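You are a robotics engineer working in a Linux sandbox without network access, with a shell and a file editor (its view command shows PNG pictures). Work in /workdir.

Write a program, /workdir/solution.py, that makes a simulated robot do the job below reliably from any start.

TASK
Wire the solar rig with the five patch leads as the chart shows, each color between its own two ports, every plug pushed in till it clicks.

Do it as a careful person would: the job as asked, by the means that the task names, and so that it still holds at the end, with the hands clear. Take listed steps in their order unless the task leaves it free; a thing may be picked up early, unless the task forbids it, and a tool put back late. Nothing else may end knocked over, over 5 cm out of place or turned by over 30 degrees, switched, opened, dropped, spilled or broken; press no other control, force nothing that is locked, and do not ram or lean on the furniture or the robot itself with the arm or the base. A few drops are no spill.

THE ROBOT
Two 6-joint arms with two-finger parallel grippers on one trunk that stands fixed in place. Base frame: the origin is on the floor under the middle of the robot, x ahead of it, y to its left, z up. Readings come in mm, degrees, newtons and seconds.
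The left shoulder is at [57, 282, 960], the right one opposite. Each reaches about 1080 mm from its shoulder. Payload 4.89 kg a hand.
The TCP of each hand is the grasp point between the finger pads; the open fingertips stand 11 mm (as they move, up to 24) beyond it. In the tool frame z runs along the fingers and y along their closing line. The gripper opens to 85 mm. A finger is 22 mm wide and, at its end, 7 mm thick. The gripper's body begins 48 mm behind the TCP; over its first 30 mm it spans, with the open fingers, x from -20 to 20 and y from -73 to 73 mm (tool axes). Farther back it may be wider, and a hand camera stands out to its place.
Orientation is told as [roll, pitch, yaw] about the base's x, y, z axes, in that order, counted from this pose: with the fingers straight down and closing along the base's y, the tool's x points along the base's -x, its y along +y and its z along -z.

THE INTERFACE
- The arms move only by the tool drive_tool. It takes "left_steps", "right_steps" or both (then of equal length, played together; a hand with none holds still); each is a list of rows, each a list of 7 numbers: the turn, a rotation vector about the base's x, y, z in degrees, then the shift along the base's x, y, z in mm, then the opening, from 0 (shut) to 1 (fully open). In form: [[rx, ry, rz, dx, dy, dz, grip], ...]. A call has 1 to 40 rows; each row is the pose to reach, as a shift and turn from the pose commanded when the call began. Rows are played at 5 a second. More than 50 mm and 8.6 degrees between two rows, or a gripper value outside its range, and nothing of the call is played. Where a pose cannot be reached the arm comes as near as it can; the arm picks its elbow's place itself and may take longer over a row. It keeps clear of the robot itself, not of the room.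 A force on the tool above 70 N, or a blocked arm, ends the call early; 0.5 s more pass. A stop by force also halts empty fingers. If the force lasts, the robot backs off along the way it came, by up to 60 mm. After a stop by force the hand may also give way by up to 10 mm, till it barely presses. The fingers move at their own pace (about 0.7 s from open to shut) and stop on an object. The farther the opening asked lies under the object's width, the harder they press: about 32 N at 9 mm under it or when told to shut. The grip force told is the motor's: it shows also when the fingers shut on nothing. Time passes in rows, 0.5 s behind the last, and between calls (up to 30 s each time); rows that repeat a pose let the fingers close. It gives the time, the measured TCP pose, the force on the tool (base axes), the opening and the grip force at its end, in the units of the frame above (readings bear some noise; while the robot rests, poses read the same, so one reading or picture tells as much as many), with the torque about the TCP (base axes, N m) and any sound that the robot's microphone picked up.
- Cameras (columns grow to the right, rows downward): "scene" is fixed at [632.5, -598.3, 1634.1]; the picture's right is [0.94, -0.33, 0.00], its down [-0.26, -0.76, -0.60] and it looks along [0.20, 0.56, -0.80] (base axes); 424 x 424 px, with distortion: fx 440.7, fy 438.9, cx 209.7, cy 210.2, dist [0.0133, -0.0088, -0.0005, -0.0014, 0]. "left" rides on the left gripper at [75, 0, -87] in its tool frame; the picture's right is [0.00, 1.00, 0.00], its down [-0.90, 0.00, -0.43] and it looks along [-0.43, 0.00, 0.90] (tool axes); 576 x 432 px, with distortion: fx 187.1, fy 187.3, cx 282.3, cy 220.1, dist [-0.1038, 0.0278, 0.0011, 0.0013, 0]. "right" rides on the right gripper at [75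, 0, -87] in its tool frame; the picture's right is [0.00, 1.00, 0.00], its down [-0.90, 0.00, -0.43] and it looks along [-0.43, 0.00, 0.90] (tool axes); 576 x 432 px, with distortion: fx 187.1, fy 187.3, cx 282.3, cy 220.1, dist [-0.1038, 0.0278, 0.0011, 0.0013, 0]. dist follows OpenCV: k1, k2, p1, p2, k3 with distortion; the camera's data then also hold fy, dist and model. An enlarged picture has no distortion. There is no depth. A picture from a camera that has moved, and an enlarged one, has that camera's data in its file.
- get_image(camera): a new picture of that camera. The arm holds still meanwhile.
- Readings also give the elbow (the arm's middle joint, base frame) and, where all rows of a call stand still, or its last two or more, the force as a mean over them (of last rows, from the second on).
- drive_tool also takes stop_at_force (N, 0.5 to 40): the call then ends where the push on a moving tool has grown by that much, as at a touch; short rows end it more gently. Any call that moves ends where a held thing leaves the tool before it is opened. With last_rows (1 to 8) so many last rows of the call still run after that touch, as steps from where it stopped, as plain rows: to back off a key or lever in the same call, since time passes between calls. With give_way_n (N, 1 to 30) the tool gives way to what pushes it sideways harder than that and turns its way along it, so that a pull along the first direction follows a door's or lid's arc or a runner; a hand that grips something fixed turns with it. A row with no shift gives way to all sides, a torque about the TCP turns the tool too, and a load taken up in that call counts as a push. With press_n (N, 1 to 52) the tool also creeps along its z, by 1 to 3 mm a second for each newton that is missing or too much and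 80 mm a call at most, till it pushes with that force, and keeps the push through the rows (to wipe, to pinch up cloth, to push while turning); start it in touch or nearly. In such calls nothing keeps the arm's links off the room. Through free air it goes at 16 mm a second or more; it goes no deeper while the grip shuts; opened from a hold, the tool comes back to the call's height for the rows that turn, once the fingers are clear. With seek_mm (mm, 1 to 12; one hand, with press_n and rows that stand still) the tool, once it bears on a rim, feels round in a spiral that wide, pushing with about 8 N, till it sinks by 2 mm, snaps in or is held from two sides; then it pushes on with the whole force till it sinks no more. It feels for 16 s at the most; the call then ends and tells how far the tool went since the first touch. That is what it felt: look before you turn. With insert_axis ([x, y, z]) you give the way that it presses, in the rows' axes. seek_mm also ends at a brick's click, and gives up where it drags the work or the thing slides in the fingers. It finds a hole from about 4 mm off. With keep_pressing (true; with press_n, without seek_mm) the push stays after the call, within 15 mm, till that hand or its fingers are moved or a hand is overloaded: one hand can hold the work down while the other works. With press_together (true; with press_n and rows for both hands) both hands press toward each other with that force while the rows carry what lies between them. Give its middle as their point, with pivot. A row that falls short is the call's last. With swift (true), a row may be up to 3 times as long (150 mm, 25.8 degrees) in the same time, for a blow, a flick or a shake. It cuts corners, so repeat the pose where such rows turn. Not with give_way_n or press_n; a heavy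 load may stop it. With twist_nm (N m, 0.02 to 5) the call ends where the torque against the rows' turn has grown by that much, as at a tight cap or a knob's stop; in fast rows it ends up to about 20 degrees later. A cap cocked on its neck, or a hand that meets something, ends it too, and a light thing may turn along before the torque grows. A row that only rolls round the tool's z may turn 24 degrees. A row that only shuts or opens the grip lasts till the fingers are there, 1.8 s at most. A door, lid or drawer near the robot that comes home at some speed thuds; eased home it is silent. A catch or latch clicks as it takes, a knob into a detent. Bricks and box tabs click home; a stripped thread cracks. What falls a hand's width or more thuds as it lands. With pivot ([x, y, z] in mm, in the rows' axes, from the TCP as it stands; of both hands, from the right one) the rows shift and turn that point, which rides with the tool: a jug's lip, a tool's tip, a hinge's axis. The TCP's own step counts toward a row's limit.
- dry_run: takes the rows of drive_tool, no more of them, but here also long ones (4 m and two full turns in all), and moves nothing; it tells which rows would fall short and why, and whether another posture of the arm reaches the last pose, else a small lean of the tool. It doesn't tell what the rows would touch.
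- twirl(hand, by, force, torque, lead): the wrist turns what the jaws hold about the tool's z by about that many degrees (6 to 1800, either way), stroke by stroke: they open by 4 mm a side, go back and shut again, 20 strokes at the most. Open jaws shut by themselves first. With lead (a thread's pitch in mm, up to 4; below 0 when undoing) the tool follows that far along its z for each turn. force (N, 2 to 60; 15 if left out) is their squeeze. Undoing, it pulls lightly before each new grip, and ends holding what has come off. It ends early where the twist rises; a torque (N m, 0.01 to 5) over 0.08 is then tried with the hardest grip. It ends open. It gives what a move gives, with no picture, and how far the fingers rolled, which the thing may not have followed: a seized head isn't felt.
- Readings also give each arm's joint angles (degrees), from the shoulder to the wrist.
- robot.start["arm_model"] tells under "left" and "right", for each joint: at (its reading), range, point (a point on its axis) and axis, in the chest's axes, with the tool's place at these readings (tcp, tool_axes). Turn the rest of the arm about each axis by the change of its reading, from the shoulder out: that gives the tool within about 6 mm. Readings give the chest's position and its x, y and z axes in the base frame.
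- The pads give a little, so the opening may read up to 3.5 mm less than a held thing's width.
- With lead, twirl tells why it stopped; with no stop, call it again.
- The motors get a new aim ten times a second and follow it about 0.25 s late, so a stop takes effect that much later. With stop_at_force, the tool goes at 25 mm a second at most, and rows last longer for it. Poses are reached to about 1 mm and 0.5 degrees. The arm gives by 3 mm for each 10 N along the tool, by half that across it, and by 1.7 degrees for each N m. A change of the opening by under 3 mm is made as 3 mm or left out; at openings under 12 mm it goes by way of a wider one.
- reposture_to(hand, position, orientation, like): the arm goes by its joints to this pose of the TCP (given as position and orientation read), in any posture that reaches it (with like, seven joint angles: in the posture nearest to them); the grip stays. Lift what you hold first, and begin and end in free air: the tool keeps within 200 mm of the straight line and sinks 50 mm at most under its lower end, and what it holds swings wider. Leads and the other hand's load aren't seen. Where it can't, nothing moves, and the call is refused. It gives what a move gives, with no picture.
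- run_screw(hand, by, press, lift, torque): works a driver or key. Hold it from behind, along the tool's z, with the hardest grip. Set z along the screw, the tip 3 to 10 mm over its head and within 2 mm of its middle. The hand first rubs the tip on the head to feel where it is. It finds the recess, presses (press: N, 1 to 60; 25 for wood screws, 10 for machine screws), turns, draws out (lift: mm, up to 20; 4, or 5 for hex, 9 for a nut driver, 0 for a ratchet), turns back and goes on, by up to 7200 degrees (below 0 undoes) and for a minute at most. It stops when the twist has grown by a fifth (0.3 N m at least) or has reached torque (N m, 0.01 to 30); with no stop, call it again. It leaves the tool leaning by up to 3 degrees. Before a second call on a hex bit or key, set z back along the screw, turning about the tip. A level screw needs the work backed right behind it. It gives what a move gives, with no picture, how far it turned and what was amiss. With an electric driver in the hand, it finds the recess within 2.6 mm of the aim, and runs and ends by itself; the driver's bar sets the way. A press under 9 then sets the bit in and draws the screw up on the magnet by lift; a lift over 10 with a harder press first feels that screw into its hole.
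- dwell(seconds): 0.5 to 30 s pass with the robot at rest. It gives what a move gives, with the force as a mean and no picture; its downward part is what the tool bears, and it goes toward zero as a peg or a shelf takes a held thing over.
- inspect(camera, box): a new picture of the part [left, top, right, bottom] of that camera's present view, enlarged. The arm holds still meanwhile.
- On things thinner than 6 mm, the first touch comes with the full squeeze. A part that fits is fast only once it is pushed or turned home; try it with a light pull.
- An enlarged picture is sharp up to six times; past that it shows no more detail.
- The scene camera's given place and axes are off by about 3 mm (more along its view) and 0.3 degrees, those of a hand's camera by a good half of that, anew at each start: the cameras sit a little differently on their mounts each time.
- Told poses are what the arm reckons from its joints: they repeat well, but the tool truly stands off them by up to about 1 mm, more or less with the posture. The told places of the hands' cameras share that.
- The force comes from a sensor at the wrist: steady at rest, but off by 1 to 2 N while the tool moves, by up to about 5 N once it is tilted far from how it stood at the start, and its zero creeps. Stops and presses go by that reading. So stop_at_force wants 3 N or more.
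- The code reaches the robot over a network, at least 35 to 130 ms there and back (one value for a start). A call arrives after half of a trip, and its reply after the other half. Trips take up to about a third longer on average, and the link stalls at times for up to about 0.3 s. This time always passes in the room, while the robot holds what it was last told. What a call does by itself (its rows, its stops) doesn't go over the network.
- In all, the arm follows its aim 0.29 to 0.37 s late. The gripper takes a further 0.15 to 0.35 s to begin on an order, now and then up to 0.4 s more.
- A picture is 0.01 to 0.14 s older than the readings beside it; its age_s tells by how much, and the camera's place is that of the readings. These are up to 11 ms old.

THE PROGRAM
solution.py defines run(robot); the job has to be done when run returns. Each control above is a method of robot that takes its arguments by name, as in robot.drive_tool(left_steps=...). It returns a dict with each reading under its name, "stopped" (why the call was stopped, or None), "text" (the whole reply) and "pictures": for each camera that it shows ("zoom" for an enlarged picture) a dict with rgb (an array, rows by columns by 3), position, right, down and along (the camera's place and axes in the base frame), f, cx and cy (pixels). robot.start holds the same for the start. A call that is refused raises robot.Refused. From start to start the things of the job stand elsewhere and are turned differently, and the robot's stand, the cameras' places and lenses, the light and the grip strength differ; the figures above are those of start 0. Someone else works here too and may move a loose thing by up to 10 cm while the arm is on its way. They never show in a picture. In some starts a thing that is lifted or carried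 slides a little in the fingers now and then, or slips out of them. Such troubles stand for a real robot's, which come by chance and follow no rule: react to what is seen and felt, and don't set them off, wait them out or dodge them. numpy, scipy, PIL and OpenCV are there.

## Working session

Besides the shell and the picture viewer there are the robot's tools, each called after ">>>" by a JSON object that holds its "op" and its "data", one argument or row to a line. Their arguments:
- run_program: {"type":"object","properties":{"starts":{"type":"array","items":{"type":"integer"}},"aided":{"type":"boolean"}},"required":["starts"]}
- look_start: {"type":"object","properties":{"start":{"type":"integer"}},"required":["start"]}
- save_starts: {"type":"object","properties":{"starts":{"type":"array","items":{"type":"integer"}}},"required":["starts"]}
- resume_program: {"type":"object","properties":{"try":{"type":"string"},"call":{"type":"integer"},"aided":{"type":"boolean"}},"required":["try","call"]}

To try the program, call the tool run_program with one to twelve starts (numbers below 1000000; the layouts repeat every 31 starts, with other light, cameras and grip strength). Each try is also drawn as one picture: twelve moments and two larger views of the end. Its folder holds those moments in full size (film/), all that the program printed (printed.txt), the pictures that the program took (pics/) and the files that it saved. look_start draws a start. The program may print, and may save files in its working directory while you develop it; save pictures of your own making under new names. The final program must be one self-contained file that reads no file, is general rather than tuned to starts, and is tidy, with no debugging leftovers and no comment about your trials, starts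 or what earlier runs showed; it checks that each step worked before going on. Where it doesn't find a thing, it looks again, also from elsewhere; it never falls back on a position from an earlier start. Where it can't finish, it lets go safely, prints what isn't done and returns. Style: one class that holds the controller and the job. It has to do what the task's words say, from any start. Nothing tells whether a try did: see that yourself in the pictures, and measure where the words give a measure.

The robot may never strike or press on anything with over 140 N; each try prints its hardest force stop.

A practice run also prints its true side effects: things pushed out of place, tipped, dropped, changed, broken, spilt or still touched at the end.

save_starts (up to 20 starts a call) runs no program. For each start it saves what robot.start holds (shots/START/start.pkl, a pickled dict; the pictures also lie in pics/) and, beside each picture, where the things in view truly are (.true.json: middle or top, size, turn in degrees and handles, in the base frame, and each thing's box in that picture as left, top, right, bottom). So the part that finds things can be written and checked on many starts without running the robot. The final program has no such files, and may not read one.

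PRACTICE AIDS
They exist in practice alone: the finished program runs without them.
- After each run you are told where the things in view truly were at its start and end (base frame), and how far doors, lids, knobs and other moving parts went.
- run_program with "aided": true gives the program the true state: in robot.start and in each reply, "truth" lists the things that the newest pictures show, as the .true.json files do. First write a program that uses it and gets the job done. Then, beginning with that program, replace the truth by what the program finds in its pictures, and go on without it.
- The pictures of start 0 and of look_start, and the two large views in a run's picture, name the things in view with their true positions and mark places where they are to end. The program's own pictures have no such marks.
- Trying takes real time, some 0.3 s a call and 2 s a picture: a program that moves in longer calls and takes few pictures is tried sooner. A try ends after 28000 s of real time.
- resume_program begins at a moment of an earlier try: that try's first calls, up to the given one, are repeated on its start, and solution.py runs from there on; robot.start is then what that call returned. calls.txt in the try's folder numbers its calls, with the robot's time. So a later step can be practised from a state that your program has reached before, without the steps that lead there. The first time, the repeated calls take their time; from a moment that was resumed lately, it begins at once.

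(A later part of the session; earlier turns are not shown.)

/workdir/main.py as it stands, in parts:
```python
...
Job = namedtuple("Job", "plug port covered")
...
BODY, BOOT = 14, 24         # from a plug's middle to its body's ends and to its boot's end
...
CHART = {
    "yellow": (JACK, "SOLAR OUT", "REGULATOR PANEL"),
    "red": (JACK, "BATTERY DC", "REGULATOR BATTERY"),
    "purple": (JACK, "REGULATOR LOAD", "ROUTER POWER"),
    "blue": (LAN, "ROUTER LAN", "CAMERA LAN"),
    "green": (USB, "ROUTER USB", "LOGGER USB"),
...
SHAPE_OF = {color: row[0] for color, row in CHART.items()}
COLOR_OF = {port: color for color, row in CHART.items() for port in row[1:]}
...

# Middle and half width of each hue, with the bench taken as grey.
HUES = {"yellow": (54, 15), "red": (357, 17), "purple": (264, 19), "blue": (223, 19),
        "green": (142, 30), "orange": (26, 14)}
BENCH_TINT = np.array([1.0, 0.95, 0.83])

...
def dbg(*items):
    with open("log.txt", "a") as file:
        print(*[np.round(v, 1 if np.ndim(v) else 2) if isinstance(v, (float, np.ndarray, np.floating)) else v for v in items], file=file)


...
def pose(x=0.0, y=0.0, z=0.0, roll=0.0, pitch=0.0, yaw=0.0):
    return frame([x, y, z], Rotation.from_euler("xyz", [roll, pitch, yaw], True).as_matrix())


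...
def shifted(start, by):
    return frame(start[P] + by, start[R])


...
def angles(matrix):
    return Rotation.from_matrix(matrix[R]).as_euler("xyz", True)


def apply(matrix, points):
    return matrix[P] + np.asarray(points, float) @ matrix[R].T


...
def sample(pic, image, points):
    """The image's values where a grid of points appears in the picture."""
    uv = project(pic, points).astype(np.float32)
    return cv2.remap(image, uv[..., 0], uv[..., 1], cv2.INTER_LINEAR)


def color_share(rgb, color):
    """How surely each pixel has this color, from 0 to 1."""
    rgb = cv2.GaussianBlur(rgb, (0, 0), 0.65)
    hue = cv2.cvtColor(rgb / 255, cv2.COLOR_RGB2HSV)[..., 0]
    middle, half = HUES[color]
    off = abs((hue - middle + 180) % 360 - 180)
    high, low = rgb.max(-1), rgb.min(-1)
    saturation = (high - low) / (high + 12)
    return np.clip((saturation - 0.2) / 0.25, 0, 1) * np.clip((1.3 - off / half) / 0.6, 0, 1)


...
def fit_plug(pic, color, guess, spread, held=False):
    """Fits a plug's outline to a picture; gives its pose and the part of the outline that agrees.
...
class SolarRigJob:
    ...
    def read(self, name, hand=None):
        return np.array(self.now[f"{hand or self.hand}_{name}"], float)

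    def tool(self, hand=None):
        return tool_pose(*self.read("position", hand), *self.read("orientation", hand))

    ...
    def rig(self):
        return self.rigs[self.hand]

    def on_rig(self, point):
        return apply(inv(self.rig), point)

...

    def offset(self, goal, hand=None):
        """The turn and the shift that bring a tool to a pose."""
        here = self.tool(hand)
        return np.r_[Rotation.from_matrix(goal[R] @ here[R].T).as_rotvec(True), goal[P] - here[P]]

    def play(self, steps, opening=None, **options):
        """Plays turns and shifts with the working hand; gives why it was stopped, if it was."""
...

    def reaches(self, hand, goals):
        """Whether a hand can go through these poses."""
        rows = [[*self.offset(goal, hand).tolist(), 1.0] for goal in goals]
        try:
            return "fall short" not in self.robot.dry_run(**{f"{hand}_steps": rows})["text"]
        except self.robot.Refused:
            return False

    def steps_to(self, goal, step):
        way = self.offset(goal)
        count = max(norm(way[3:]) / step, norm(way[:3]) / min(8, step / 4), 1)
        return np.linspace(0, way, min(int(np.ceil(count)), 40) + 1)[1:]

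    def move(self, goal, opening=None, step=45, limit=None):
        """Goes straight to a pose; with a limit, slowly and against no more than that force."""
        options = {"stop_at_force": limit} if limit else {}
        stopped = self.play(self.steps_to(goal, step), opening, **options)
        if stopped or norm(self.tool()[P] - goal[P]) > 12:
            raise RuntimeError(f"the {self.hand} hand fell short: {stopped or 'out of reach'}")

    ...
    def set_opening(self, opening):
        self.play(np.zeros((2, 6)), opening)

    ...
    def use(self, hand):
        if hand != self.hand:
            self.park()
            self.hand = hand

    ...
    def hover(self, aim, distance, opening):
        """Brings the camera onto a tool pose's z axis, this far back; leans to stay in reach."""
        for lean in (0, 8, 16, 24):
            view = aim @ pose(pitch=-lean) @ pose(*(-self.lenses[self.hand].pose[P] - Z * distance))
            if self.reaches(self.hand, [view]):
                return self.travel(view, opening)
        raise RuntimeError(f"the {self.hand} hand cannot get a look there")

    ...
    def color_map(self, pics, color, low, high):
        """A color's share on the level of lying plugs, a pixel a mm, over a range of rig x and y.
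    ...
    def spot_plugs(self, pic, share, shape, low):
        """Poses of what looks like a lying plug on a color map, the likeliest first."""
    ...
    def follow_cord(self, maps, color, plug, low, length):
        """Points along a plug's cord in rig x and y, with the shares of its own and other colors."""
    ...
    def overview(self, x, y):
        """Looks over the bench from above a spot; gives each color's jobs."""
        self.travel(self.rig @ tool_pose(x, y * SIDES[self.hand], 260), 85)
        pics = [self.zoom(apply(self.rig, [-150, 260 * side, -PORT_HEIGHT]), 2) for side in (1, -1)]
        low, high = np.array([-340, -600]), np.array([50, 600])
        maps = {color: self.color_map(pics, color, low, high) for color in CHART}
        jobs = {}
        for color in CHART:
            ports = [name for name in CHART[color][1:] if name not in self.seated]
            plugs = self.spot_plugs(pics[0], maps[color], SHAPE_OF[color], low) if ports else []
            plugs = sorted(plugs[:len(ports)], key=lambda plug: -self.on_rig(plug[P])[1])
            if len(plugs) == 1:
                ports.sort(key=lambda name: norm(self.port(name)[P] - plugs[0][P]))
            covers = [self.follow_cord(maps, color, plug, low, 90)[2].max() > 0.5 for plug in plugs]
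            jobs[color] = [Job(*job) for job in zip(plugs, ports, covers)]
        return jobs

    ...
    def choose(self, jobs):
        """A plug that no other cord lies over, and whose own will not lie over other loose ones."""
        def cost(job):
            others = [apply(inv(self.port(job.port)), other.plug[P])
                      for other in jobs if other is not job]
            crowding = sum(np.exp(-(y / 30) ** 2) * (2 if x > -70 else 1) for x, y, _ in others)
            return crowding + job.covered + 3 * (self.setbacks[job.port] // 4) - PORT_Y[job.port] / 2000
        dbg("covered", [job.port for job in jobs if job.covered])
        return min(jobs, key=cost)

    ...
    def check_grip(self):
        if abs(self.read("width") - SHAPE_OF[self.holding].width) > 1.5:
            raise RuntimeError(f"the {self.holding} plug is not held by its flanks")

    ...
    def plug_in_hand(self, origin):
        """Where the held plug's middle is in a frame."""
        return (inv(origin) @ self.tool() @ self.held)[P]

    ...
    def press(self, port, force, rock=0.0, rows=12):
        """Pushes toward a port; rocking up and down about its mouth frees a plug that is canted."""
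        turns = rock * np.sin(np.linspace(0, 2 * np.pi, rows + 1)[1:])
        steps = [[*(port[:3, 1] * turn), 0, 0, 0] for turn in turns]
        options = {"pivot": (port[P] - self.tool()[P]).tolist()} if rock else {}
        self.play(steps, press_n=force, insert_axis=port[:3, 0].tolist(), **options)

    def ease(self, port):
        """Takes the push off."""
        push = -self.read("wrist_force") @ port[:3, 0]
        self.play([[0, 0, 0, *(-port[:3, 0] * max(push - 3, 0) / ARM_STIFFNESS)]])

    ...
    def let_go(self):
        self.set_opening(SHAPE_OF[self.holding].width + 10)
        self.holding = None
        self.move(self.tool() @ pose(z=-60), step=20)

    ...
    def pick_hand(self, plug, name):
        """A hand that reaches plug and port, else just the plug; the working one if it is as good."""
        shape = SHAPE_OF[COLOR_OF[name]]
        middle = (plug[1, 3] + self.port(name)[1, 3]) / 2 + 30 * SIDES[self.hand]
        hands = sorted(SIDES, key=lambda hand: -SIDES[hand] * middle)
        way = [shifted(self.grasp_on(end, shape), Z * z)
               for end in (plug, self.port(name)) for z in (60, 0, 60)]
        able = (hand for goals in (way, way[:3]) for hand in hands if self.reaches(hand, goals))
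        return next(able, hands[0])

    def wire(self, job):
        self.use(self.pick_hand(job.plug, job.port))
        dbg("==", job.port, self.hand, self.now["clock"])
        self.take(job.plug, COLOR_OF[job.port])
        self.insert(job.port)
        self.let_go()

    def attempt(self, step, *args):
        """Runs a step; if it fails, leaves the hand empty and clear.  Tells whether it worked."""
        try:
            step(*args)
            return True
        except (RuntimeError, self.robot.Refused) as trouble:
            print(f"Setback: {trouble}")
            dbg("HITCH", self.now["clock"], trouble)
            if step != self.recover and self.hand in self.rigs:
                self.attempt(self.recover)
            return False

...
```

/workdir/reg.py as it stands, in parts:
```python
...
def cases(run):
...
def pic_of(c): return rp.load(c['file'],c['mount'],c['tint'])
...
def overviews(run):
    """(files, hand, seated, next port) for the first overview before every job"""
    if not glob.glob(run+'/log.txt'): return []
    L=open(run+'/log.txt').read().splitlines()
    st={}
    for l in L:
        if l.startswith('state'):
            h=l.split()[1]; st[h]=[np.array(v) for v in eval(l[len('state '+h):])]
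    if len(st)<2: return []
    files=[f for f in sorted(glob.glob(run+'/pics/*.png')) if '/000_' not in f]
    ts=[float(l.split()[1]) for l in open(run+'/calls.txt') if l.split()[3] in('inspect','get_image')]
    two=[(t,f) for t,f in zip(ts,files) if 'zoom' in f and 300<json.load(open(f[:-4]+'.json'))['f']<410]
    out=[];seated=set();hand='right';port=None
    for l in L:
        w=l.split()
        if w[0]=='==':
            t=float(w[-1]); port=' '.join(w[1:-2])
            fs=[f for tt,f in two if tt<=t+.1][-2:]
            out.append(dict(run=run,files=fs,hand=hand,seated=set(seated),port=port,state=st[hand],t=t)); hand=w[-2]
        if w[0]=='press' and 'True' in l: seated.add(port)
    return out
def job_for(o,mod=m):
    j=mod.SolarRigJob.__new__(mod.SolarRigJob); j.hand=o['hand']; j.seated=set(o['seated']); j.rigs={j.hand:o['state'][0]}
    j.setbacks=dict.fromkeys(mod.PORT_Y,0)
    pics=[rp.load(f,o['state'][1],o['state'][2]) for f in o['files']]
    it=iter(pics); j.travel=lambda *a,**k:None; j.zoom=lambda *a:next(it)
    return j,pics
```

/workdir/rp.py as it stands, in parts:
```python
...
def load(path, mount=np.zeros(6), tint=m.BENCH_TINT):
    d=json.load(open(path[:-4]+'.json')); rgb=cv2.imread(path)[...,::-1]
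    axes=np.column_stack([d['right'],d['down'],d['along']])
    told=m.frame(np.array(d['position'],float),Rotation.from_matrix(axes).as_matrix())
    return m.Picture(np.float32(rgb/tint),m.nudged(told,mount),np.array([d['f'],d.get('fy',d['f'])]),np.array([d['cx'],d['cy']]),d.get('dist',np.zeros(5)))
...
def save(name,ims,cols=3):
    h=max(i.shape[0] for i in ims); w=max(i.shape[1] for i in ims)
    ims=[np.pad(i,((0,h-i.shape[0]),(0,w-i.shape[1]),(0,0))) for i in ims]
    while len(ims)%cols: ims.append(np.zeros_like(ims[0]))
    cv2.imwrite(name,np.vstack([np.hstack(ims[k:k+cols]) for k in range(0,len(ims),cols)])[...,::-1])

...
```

View /workdir/v/ov.png

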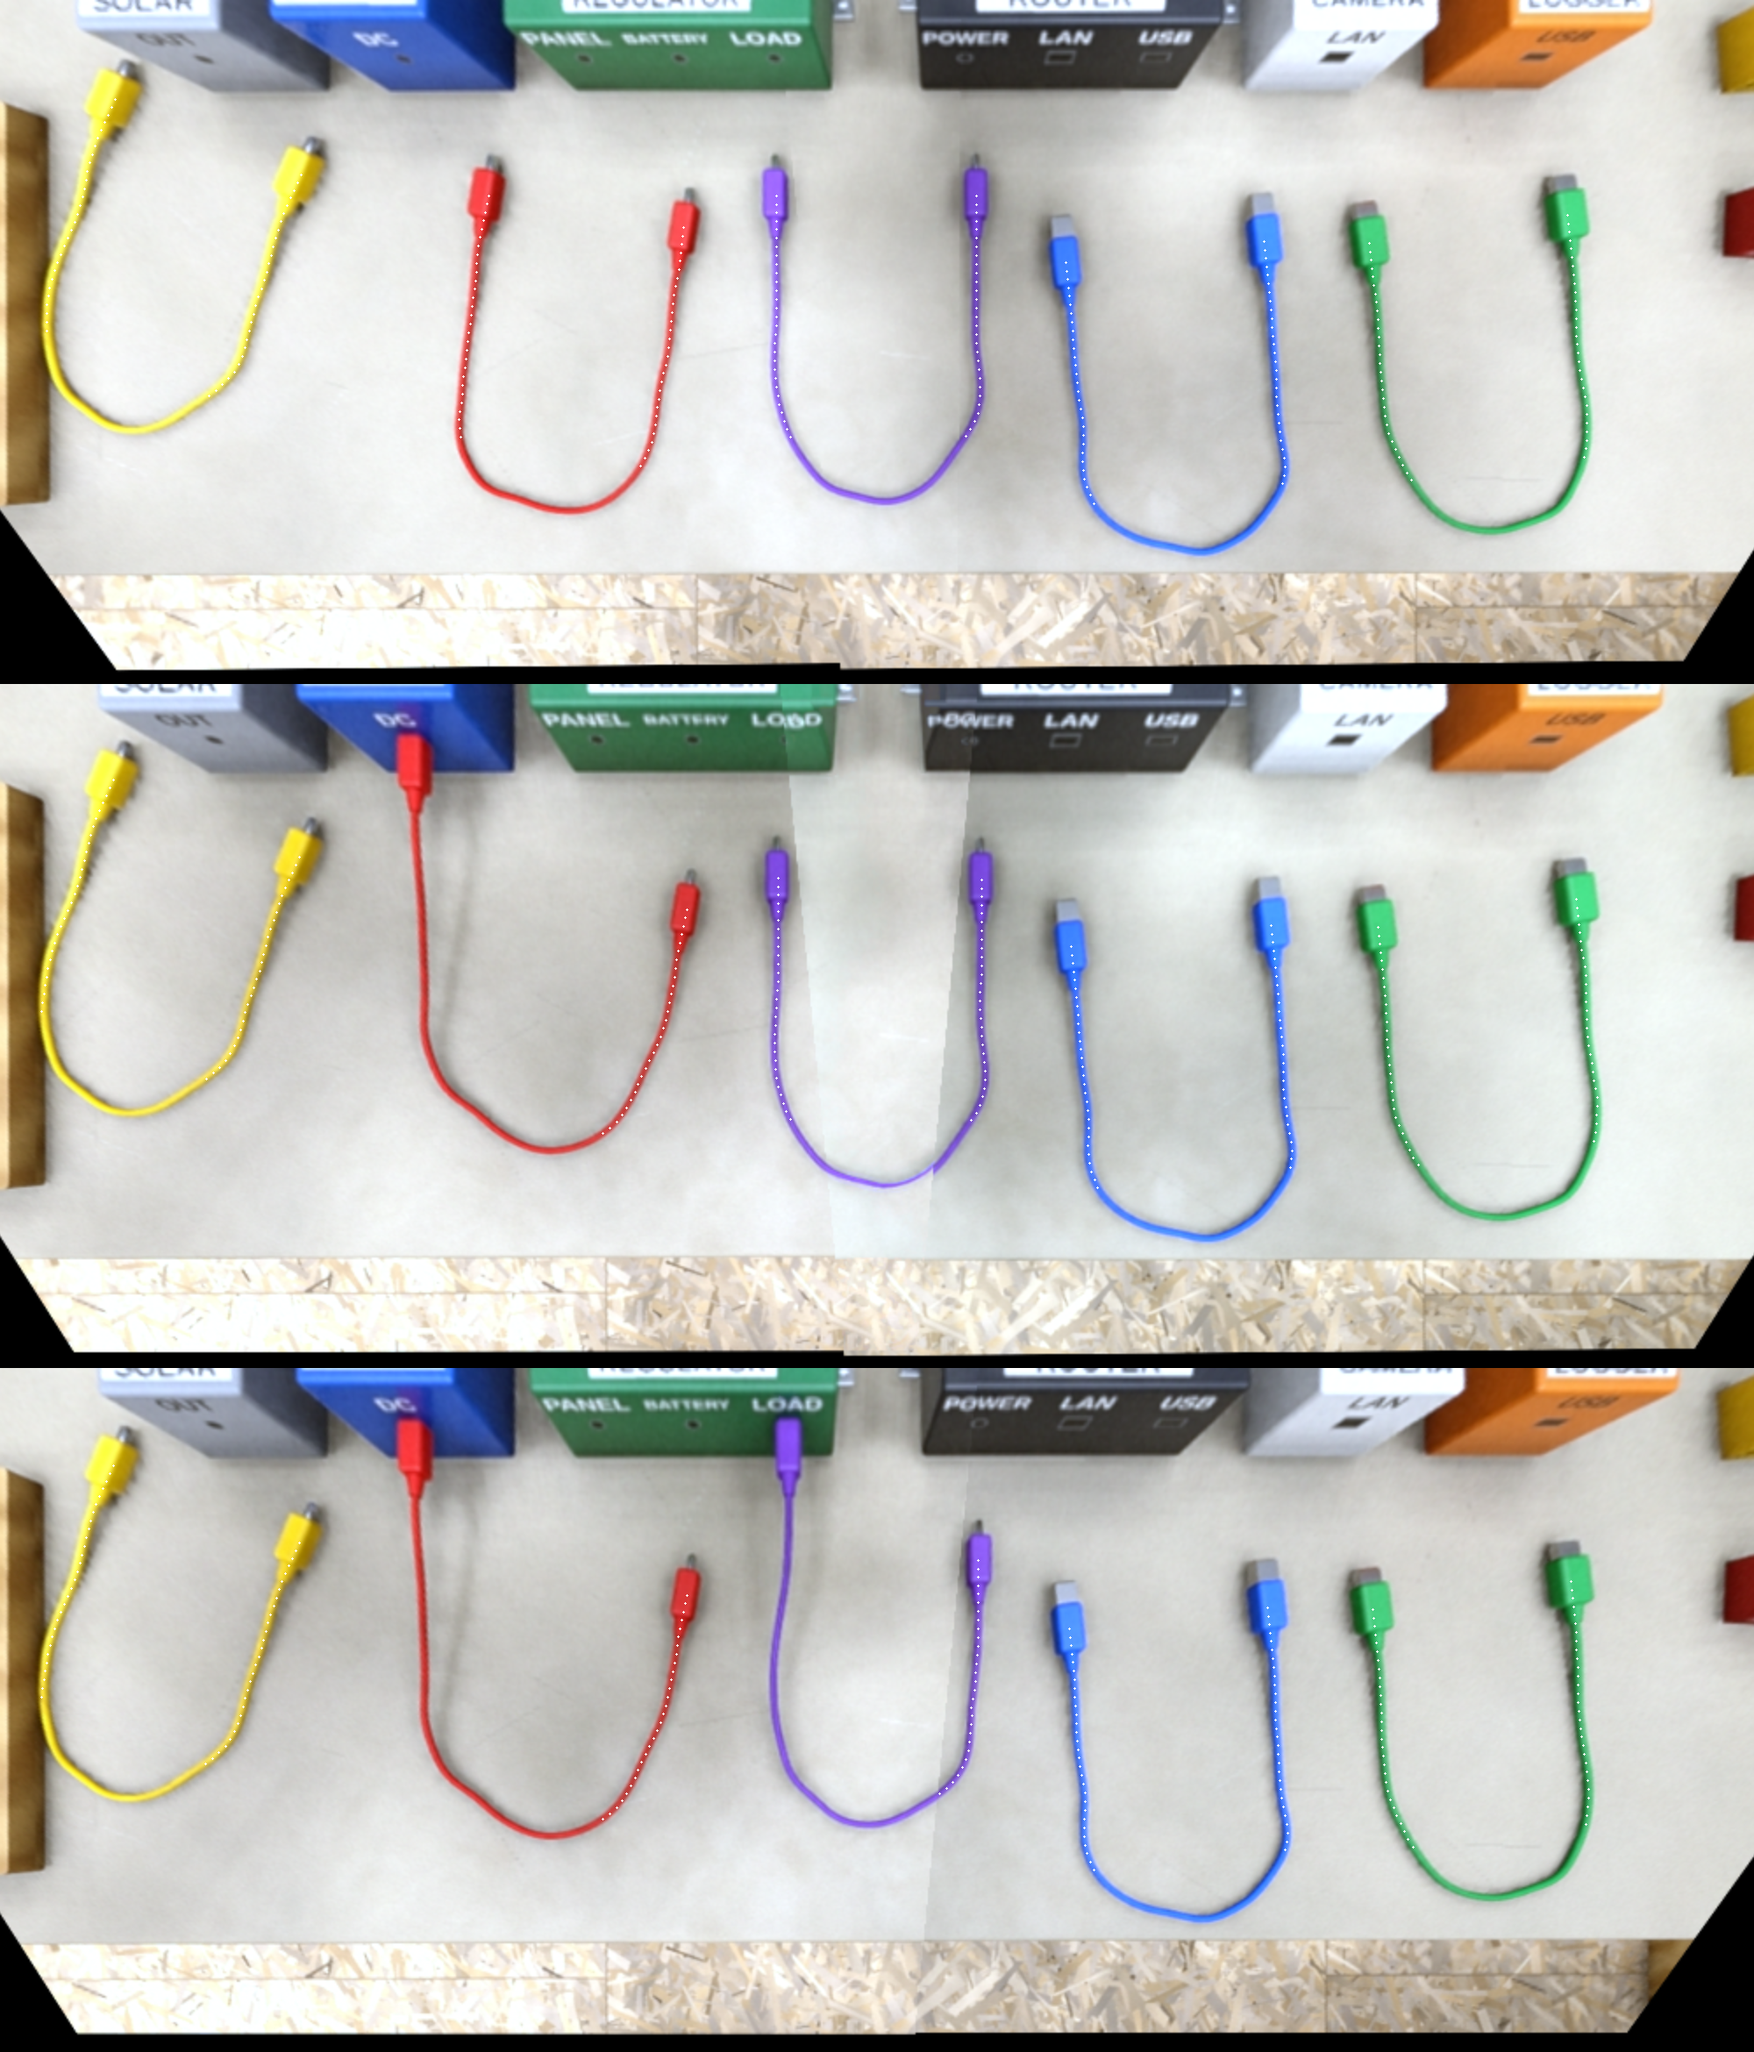

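```bash
cd /workdir && cp main.py main_v3.py && python3 - <<'EOF'
s=open('main.py').read()
def rep(a,b):
    global s
    assert s.count(a)==1,(s.count(a),a)
    s=s.replace(a,b)
rep('''# Middle and half width of each hue, with the bench taken as grey.
HUES = {"yellow": (54, 15), "red": (357, 17), "purple": (264, 19), "blue": (223, 19),
        "green": (142, 30), "orange": (26, 14)}
''','''# Each color's hue, the hue's half width and the least saturation, with the bench taken as grey.
HUES = {"yellow": (50, 16, 0.4), "red": (359, 17, 0.2), "purple": (264, 19, 0.2),
        "blue": (223, 19, 0.2), "green": (140, 30, 0.2), "orange": (26, 14, 0.2)}
''')
rep('middle, half = HUES[color]','middle, half, least = HUES[color]')
rep('np.clip((saturation - 0.2) / 0.25, 0, 1)','np.clip((saturation - least) / 0.25, 0, 1)')
rep('''    def reaches(self, hand, goals):
        """Whether a hand can go through these poses."""
        rows = [[*self.offset(goal, hand).tolist(), 1.0] for goal in goals]
        try:
            return "fall short" not in self.robot.dry_run(**{f"{hand}_steps": rows})["text"]
''','''    def reaches(self, *goals):
        """Whether the working hand can go through these poses."""
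        rows = [[*self.offset(goal).tolist(), 1.0] for goal in goals]
        try:
            return "fall short" not in self.robot.dry_run(**{f"{self.hand}_steps": rows})["text"]
''')
s=s.replace('self.reaches(self.hand, [view])','self.reaches(view)')
rep('''    def offset(self, goal, hand=None):
        """The turn and the shift that bring a tool to a pose."""
        here = self.tool(hand)
''','''    def offset(self, goal):
        """The turn and the shift that bring the tool to a pose."""
        here = self.tool()
''')
rep('''        """A hand that reaches plug and port, else just the plug; the working one if it is as good."""
''','''        """Works on with a hand that reaches plug and port, or else with one that reaches the plug."""
''')
rep('''        able = (hand for goals in (way, way[:3]) for hand in hands if self.reaches(hand, goals))
        return next(able, hands[0])
''','''        for goals in (way, way[:3]):
            for hand in hands:
                self.use(hand)
                if self.reaches(*goals):
                    return
        raise RuntimeError(f"no hand reaches the {COLOR_OF[name]} plug")
''')
rep('self.use(self.pick_hand(job.plug, job.port))','self.pick_hand(job.plug, job.port)')
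rep('''            covers = [self.follow_cord(maps, color, plug, low, 90)[2].max() > 0.5 for plug in plugs]
            jobs[color] = [Job(*job) for job in zip(plugs, ports, covers)]
''','''            jobs[color] = []
            for plug, port in zip(plugs, ports):
                others = self.follow_cord(maps, color, plug, low, 120)[2]
                covered = np.max(others * np.linspace(2.5, 0, len(others)))
                jobs[color].append(Job(plug, port, covered))
''')
rep('''dbg("covered", [job.port for job in jobs if job.covered])''','''dbg("covered", [(job.port, round(float(job.covered), 1)) for job in jobs if job.covered > 0.2])''')
rep('except (RuntimeError, self.robot.Refused) as trouble:','except (RuntimeError, ValueError, cv2.error, self.robot.Refused) as trouble:')
open('main.py','w').write(s)
EOF
cat > t13.py <<'EOF'
import os; os.environ['OMP_NUM_THREADS']='1'; os.environ['OPENBLAS_NUM_THREADS']='1'
import glob,numpy as np,cv2,reg,rp,main as m,sys
from multiprocessing import Pool
cv2.setNumThreads(1)
log=[]
m.dbg=lambda *a:log.append(a)
def f(o):
    log.clear()
    j,pics=reg.job_for(o)
    jobs=sum(j.overview(0,0).values(),[])
    sc=[(a[1],round(a[2],2)) for a in log if a[0]=='   spot']
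    ch=j.choose(jobs).port if jobs else None
    return o['run'][5:],o['port'],ch,len(jobs)+len(o['seated']),len(sc)-len(jobs),min([s for _,s in sc],default=0),[(x.port,round(float(x.covered),1)) for x in jobs if x.covered>.2]
if __name__=='__main__':
    O=sum([reg.overviews(r) for r in sorted(glob.glob(sys.argv[1]))],[])
    R=Pool().map(f,O,4)
    print(len(R),'min score pct',np.percentile([r[5] for r in R],[0,5,50]))
    for r in R:
        if r[1]!=r[2] or r[3]!=10 or r[4]: print(r)
EOF
time python3 t13.py 'runs/01[45]_*'
```

```text
159 min score pct [0.59  0.619 0.78 ]
('014_start10', 'REGULATOR PANEL', 'REGULATOR PANEL', 10, 1, 0.77, [('BATTERY DC', 0.5)])
('014_start10', 'ROUTER POWER', 'ROUTER POWER', 10, 1, 0.78, [('BATTERY DC', 1.5)])
('014_start10', 'ROUTER USB', 'ROUTER LAN', 9, 0, 0.82, [('BATTERY DC', 1.5)])
('014_start10', 'ROUTER LAN', 'ROUTER LAN', 10, 1, 0.66, [('BATTERY DC', 1.5)])
('014_start11', 'REGULATOR BATTERY', 'LOGGER USB', 10, 0, 0.73, [('REGULATOR PANEL', 1.1), ('REGULATOR BATTERY', 0.4), ('REGULATOR LOAD', 1.8), ('ROUTER POWER', 1.0)])
('014_start11', 'REGULATOR LOAD', 'LOGGER USB', 10, 0, 0.79, [('REGULATOR PANEL', 1.0), ('REGULATOR LOAD', 1.2), ('ROUTER POWER', 1.0)])
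('014_start11', 'CAMERA LAN', 'CAMERA LAN', 10, 1, 0.77, [('REGULATOR PANEL', 1.1), ('ROUTER POWER', 1.2), ('ROUTER LAN', 0.5)])
('014_start11', 'ROUTER USB', 'ROUTER USB', 10, 1, 0.77, [('REGULATOR PANEL', 0.8), ('ROUTER POWER', 1.2), ('ROUTER LAN', 0.3)])
('014_start11', 'ROUTER POWER', 'ROUTER LAN', 10, 0, 0.77, [('ROUTER POWER', 1.4), ('ROUTER LAN', 0.6)])
('014_start18', 'ROUTER USB', 'ROUTER USB', 10, 1, 0.79, [('REGULATOR LOAD', 0.9)])
('014_start18', 'CAMERA LAN', 'LOGGER USB', 10, 1, 0.77, [('REGULATOR LOAD', 0.8)])
('014_start20', 'REGULATOR BATTERY', 'REGULATOR BATTERY', 10, 1, 0.77, [])
('014_start21', 'BATTERY DC', 'REGULATOR LOAD', 10, 0, 0.8, [('BATTERY DC', 0.4)])
('014_start21', 'ROUTER USB', 'CAMERA LAN', 10, 1, 0.8, [])
('014_start21', 'ROUTER LAN', 'ROUTER LAN', 10, 1, 0.63, [])
('015_start22', 'BATTERY DC', 'REGULATOR BATTERY', 9, 0, 0.6, [('REGULATOR LOAD', 0.9), ('ROUTER LAN', 2.4)])
('015_start22', 'REGULATOR PANEL', 'REGULATOR LOAD', 10, 0, 0.69, [('REGULATOR PANEL', 1.2), ('REGULATOR BATTERY', 1.2), ('ROUTER LAN', 2.4)])
('015_start22', 'REGULATOR LOAD', 'REGULATOR LOAD', 10, 1, 0.61, [('REGULATOR BATTERY', 1.4), ('ROUTER LAN', 2.4)])
('015_start22', 'LOGGER USB', 'LOGGER USB', 9, 1, 0.8, [])
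('015_start23', 'REGULATOR LOAD', 'REGULATOR LOAD', 10, 1, 0.78, [])
('015_start23', 'REGULATOR PANEL', 'REGULATOR PANEL', 10, 1, 0.8, [])
('015_start23', 'CAMERA LAN', 'CAMERA LAN', 10, 1, 0.8, [('BATTERY DC', 0.9)])
('015_start24', 'LOGGER USB', 'CAMERA LAN', 10, 1, 0.8, [])
('015_start25', 'REGULATOR PANEL', 'REGULATOR PANEL', 10, 1, 0.67, [('REGULATOR LOAD', 0.7), ('ROUTER LAN', 1.0)])
('015_start25', 'REGULATOR BATTERY', 'CAMERA LAN', 10, 1, 0.71, [('REGULATOR LOAD', 0.7), ('ROUTER LAN', 1.4)])
('015_start25', 'ROUTER LAN', 'REGULATOR LOAD', 10, 1, 0.77, [])
('015_start26', 'SOLAR OUT', 'BATTERY DC', 8, 0, 0.81, [('ROUTER POWER', 0.4), ('ROUTER LAN', 0.4)])
('015_start26', 'REGULATOR LOAD', 'ROUTER USB', 10, 1, 0.59, [('REGULATOR PANEL', 1.0), ('ROUTER POWER', 0.4), ('ROUTER LAN', 0.4)])
('015_start26', 'CAMERA LAN', 'BATTERY DC', 9, 0, 0.8, [('ROUTER POWER', 0.6), ('ROUTER LAN', 0.6), ('CAMERA LAN', 0.4)])
('015_start26', 'ROUTER POWER', 'BATTERY DC', 9, 0, 0.79, [])
('015_start27', 'REGULATOR BATTERY', 'REGULATOR BATTERY', 10, 1, 0.6, [('REGULATOR PANEL', 0.5)])
('015_start28', 'REGULATOR LOAD', 'REGULATOR LOAD', 10, 1, 0.79, [('BATTERY DC', 0.7), ('ROUTER POWER', 0.8)])
('015_start28', 'REGULATOR BATTERY', 'REGULATOR BATTERY', 10, 1, 0.59, [('REGULATOR PANEL', 0.3), ('BATTERY DC', 1.0), ('ROUTER POWER', 0.8)])
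('015_start28', 'ROUTER POWER', 'ROUTER USB', 10, 1, 0.77, [('REGULATOR PANEL', 1.2), ('BATTERY DC', 1.1), ('ROUTER POWER', 0.8)])
('015_start28', 'LOGGER USB', 'LOGGER USB', 10, 1, 0.76, [('REGULATOR PANEL', 1.2), ('BATTERY DC', 1.1)])
('015_start29', 'REGULATOR LOAD', 'ROUTER POWER', 10, 0, 0.8, [('BATTERY DC', 1.3)])
('015_start29', 'ROUTER USB', 'CAMERA LAN', 10, 1, 0.78, [('BATTERY DC', 1.7)])
('015_start29', 'BATTERY DC', 'CAMERA LAN', 10, 0, 0.78, [('BATTERY DC', 1.7), ('CAMERA LAN', 0.8)])
('015_start30', 'REGULATOR BATTERY', 'REGULATOR BATTERY', 10, 1, 0.8, [('ROUTER USB', 0.9)])
('015_start30', 'ROUTER POWER', 'BATTERY DC', 10, 0, 0.8, [('ROUTER USB', 0.9)])
('015_start30', 'ROUTER USB', 'LOGGER USB', 10, 1, 0.79, [('BATTERY DC', 1.0), ('ROUTER USB', 1.0)])
('015_start30', 'LOGGER USB', 'CAMERA LAN', 10, 1, 0.8, [('BATTERY DC', 1.0)])
real	3m24.104s
user	6m27.351s
sys	0m14.146s
```

```bash
cd /workdir && cat > t14.py <<'EOF'
import os; os.environ['OMP_NUM_THREADS']='1'; os.environ['OPENBLAS_NUM_THREADS']='1'
import glob,pickle,numpy as np,cv2,reg,rp,main as m,sys
from multiprocessing import Pool
cv2.setNumThreads(1)
log=[]
m.dbg=lambda *a:log.append(a)
def f(o):
    j,pics=reg.job_for(o)
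    low,high=np.array([-340,-600]),np.array([50,600])
    maps={c:j.color_map(pics,c,low,high) for c in m.CHART}
    out=[]
    for c in m.CHART:
        n=sum(p not in j.seated for p in m.CHART[c][1:])
        if not n: continue
        log.clear()
        for k,(plug,a) in enumerate(zip(j.spot_plugs(pics[0],maps[c],m.SHAPE_OF[c],low),list(log))):
            path,own,oth=j.follow_cord(maps,c,plug,low,120)
            x,y=np.meshgrid(np.arange(-70,40,.75),np.arange(-40,40,.75))
            pts=m.apply(plug,np.stack([x,y,0*x],-1))
            im=np.clip(np.maximum(*[m.sample(p,p.rgb,pts) for p in pics]),0,255).astype(np.uint8)
            out.append(dict(run=o['run'][5:],color=c,extra=k>=n,score=a[2],at=j.on_rig(plug[m.P])[:2],own=own[5:].mean(),both=np.maximum(own,oth)[5:].mean(),im=im))
    return out
if __name__=='__main__':
    O=sum([reg.overviews(r) for r in sorted(glob.glob(sys.argv[1]))],[])
    R=sum(Pool().map(f,O,4),[])
    pickle.dump(R,open('v/spots.pkl','wb'))
EOF
time python3 t14.py 'runs/01[45]_*' && cat > t15.py <<'EOF'
import pickle,numpy as np,cv2,rp
R=pickle.load(open('v/spots.pkl','rb'))
print(len(R),sum(r['extra'] for r in R))
S=[r for r in R if r['extra']]+sorted([r for r in R if not r['extra'] and (r['score']<.68 or r['own']<.75)],key=lambda r:r['score'])
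ims=[]
for r in S[:96]:
    im=cv2.resize(r['im'],None,fx=1.35,fy=1.35)
    cv2.putText(im,f"{r['color'][:3]} {r['score']:.2f} {r['own']:.2f} {r['both']:.2f}",(2,12),0,.45,(255,0,0) if r['extra'] else (0,0,0),1)
    cv2.putText(im,f"{r['run'][-2:]} {r['at'][0]:.0f} {r['at'][1]:.0f}",(2,138),0,.45,(0,0,0),1)
    ims.append(im)
rp.save('v/sp.png',ims,10)
EOF
python3 t15.py
```

```text
886 29
real	3m15.084s
user	6m10.275s
sys	0m13.671s
```

View /workdir/v/sp.png

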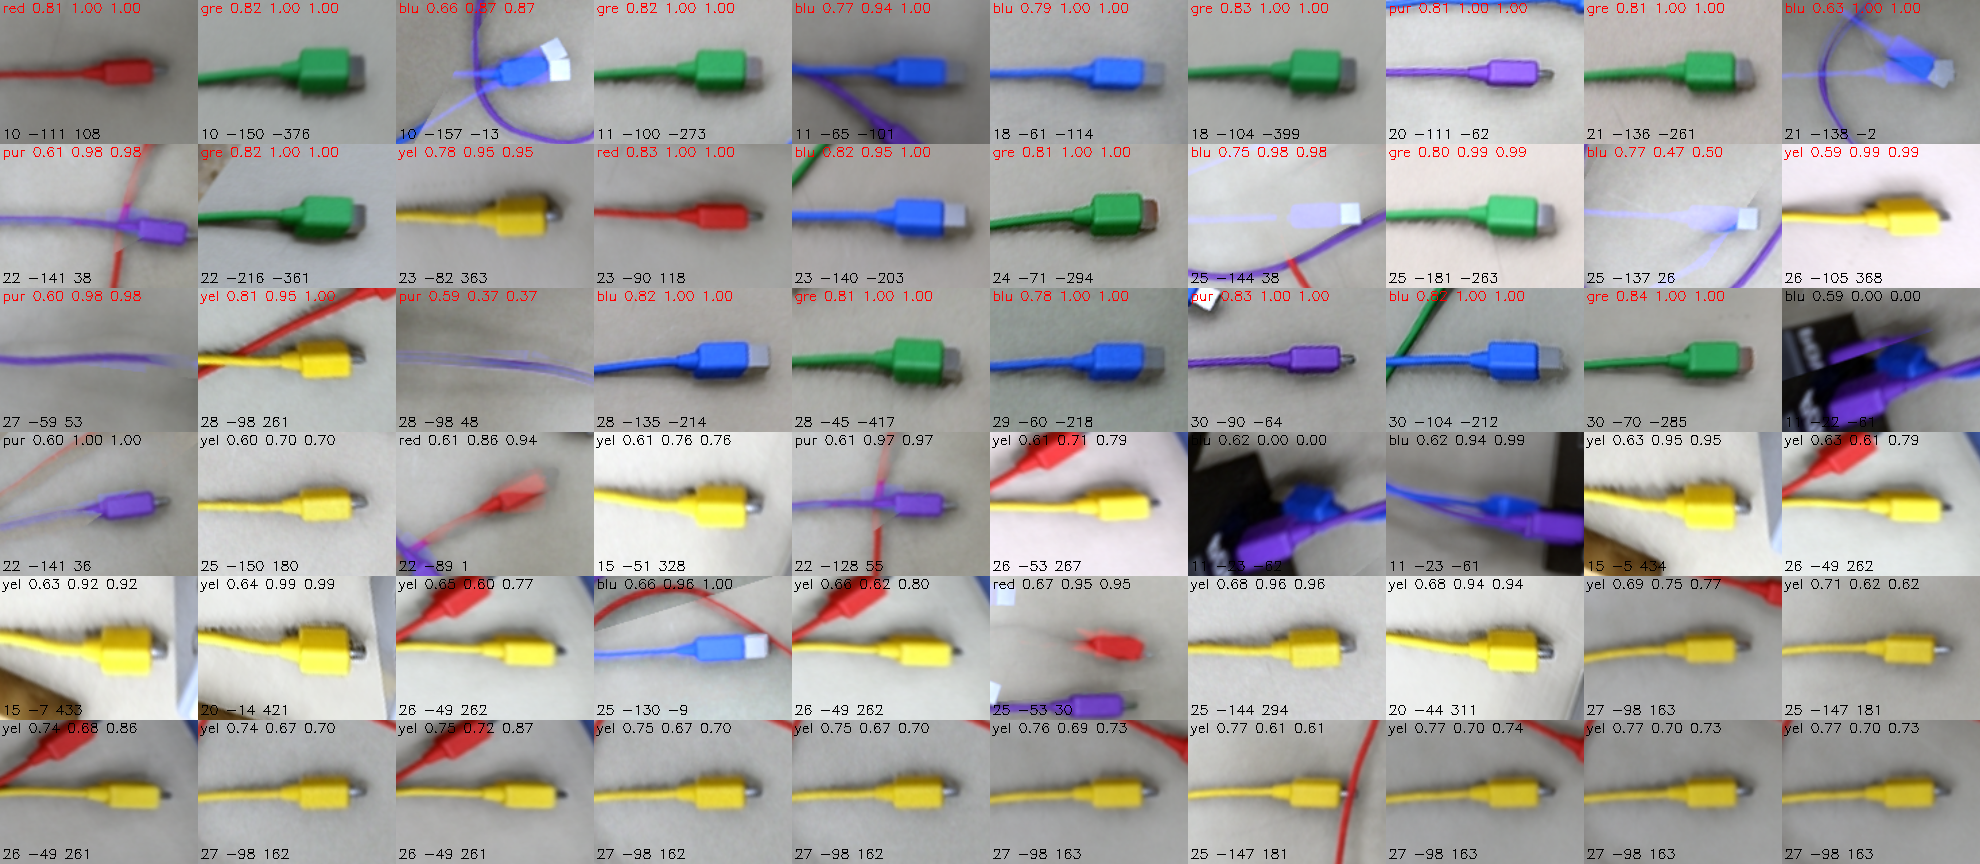

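```bash
cd /workdir && sed -i 's/if tt<=t+.1\]/if tt<=t+.9]/' reg.py && cat > t11.py <<'EOF'
import os; os.environ['OMP_NUM_THREADS']='1'; os.environ['OPENBLAS_NUM_THREADS']='1'
import glob,pickle,numpy as np,cv2,reg,main as m
from numpy.linalg import inv
from multiprocessing import Pool
cv2.setNumThreads(1)
log=[]
m.dbg=lambda *a:log.append(a)
C=[c for c in pickle.load(open('v/cases.pkl','rb')) if c['color']=='yellow']
O=[o for r in sorted(glob.glob('runs/01[45]_*')) for o in reg.overviews(r) if not {'SOLAR OUT','REGULATOR PANEL'}<=o['seated']][::2]
def f(a):
    c,par=a
    m.HUES['yellow']=par
    pic=reg.pic_of(c); plug,ag=m.fit_plug(pic,c['color'],c['guess'],c['spread'],c['kind']=='held')
    d=inv(c['guess'])@plug
    return [ag,*d[m.P],m.angles(d)[1]]
def g(a):
    o,par=a; m.HUES['yellow']=par
    j,pics=reg.job_for(o); low,high=np.array([-340,-600]),np.array([50,600]); log.clear()
    mp=j.color_map(pics,'yellow',low,high)
    pl=j.spot_plugs(pics[0],mp,m.JACK,low); n=2-len({'SOLAR OUT','REGULATOR PANEL'}&o['seated'])
    sc=[x[2] for x in log]+[0,0,0]
    own=[j.follow_cord({'yellow':mp,'x':mp*0},'yellow',p,low,120)[1].mean() for p in pl[:n]]
    return sc[n-1],sc[n],min(own,default=0)
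if __name__=='__main__':
    np.set_printoptions(precision=2,suppress=True,linewidth=170)
    for par in [(54,15,.2),(53,19,.3),(53,19,.36),(53,22,.36),(53,22,.42)]:
        R=np.array(Pool().map(f,[(c,par) for c in C],8))
        print(par)
        for kind in('low','held','check'):
            r=R[[c['kind']==kind for c in C]]
            print('  ',kind,'ag',np.percentile(r[:,0],[0,5,25,50]),'mean',r[:,1:].mean(0),'sd',r[:,1:].std(0))
        R=np.array(Pool().map(g,[(o,par) for o in O],2))
        print('   overview',len(R),'score',np.percentile(R[:,0],[0,5,25,50]),'false',np.sort(R[:,1])[-3:],'own',np.percentile(R[:,2],[0,5,25,50]))
EOF
time python3 t11.py
```

```text
(54, 15, 0.2)
   low ag [0.48 0.55 0.65 0.73] mean [-0.13  0.07  0.74  0.22] sd [0.68 0.49 0.61 0.32]
   held ag [0.37 0.44 0.67 0.8 ] mean [ 0.59  0.31  0.21 -0.68] sd [0.65 0.42 0.62 0.47]
   check ag [0.91 0.93 0.97 1.  ] mean [ 0.46 -0.06 -0.01  0.1 ] sd [0.21 0.25 0.01 0.39]
   overview 45 score [0.71 0.72 0.77 0.8 ] false [0. 0. 0.] own [0.8  0.82 0.96 1.  ]
(53, 19, 0.3)
   low ag [0.64 0.7  0.81 0.89] mean [-0.19  0.07  0.78  0.27] sd [0.71 0.48 0.63 0.32]
   held ag [0.43 0.65 0.78 0.85] mean [ 0.66  0.31  0.14 -0.74] sd [0.78 0.42 0.67 0.56]
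   check ag [0.92 0.96 1.   1.  ] mean [ 0.49 -0.06 -0.01  0.35] sd [0.21 0.25 0.01 0.33]
   overview 45 score [0.74 0.78 0.8  0.81] false [0. 0. 0.] own [0.79 0.81 0.96 0.99]
(53, 19, 0.36)
   low ag [0.69 0.78 0.86 0.96] mean [-0.15  0.07  0.72  0.24] sd [0.71 0.48 0.62 0.33]
   held ag [0.59 0.72 0.81 0.86] mean [ 0.69  0.31  0.12 -0.7 ] sd [0.78 0.42 0.67 0.61]
   check ag [0.92 0.96 1.   1.  ] mean [ 0.5  -0.06 -0.02  0.5 ] sd [0.21 0.25 0.01 0.31]
   overview 45 score [0.67 0.72 0.79 0.8 ] false [0. 0. 0.] own [0.72 0.75 0.92 0.96]
(53, 22, 0.36)
   low ag [0.74 0.82 0.89 0.97] mean [-0.17  0.07  0.74  0.25] sd [0.7  0.48 0.62 0.34]
   held ag [0.57 0.73 0.81 0.87] mean [ 0.71  0.31  0.1  -0.73] sd [0.79 0.42 0.67 0.6 ]
   check ag [0.92 0.93 0.98 1.  ] mean [ 0.5  -0.06 -0.02  0.48] sd [0.21 0.25 0.01 0.31]
   overview 45 score [0.7  0.72 0.79 0.8 ] false [0. 0. 0.] own [0.75 0.77 0.93 0.97]
(53, 22, 0.42)
   low ag [0.76 0.86 0.92 0.98] mean [-0.08  0.07  0.66  0.22] sd [0.69 0.48 0.62 0.35]
   held ag [0.67 0.77 0.82 0.86] mean [ 0.78  0.3   0.04 -0.72] sd [0.76 0.42 0.65 0.62]
   check ag [0.92 0.94 0.99 1.  ] mean [ 0.51 -0.06 -0.02  0.63] sd [0.21 0.25 0.01 0.28]
   overview 45 score [0.6  0.61 0.75 0.76] false [0. 0. 0.] own [0.61 0.64 0.78 0.89]
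real	1m50.494s
user	3m28.661s
sys	0m5.335s
```

```bash
cd /workdir && sed -i 's/"yellow": (50, 16, 0.4)/"yellow": (53, 21, 0.34)/' main.py && cat > fault.py <<'EOF'


class Faulty(SolarRigJob):
    plan = PLAN
    count = 0

    def drop(self):
        dbg("   FAULT drop")
        self.set_opening(35)
        self.set_opening(0)

    def insert(self, name):
        self.fault = self.plan[self.count] if self.count < len(self.plan) else None
        self.count += 1
        dbg("FAULT", self.fault)
        if self.fault in ("turn", "turnback"):
            self.move(shifted(self.tool(), Z * 25 - self.rig[:3, 0] * 40))
            self.move(self.tool() @ pose(yaw=80 if self.fault == "turn" else -110), step=20)
            self.drop()
            self.check_grip()
        super().insert(name)
        if self.fault == "pull":
            self.play(self.steps_to(shifted(self.tool(), -self.rig[:3, 0] * 30), 4))
            dbg("   pulled", self.now.get("heard"), self.read("wrist_force"))
        self.fault = None

    def carry(self, goal):
        if self.fault == "high":
            self.move(shifted(self.tool(), Z * 55), step=20)
            self.drop()
        super().carry(goal)

    def sight_port(self, name):
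        port = super().sight_port(name)
        if self.fault == "off":
            self.fault = None
            return port @ pose(y=2.5)
        return port

    def push_home(self, port):
        if self.fault == "mouth":
            self.fault = None
            self.drop()
        if self.fault in ("half", "halfloose"):
            self.press(port, 3, rows=5)
            dbg("   half depth", self.plug_in_hand(port)[0] + BODY + SHAPE_OF[self.holding].tip, self.now.get("heard"))
            self.ease(port)
            if self.fault == "half":
                return True
            self.fault = None
            self.let_go()
            raise RuntimeError("fault")
        return super().push_home(port)


def run(robot):
    Faulty(robot).run()
EOF
cat > mk.sh <<'EOF'
#!/bin/bash
# mk.sh "['high','mouth']" -> solution.py with injected faults
cp main.py solution.py; if [ -n "$1" ]; then sed "s/PLAN/$1/" fault.py >> solution.py; fi
EOF
chmod +x mk.sh; ./mk.sh "['high',None,'mouth',None,'half','off','halfloose',None,'pull','turn',None,'half','mouth',None,'high']"; python3 -c "import solution"
```

```text
(no output)
```

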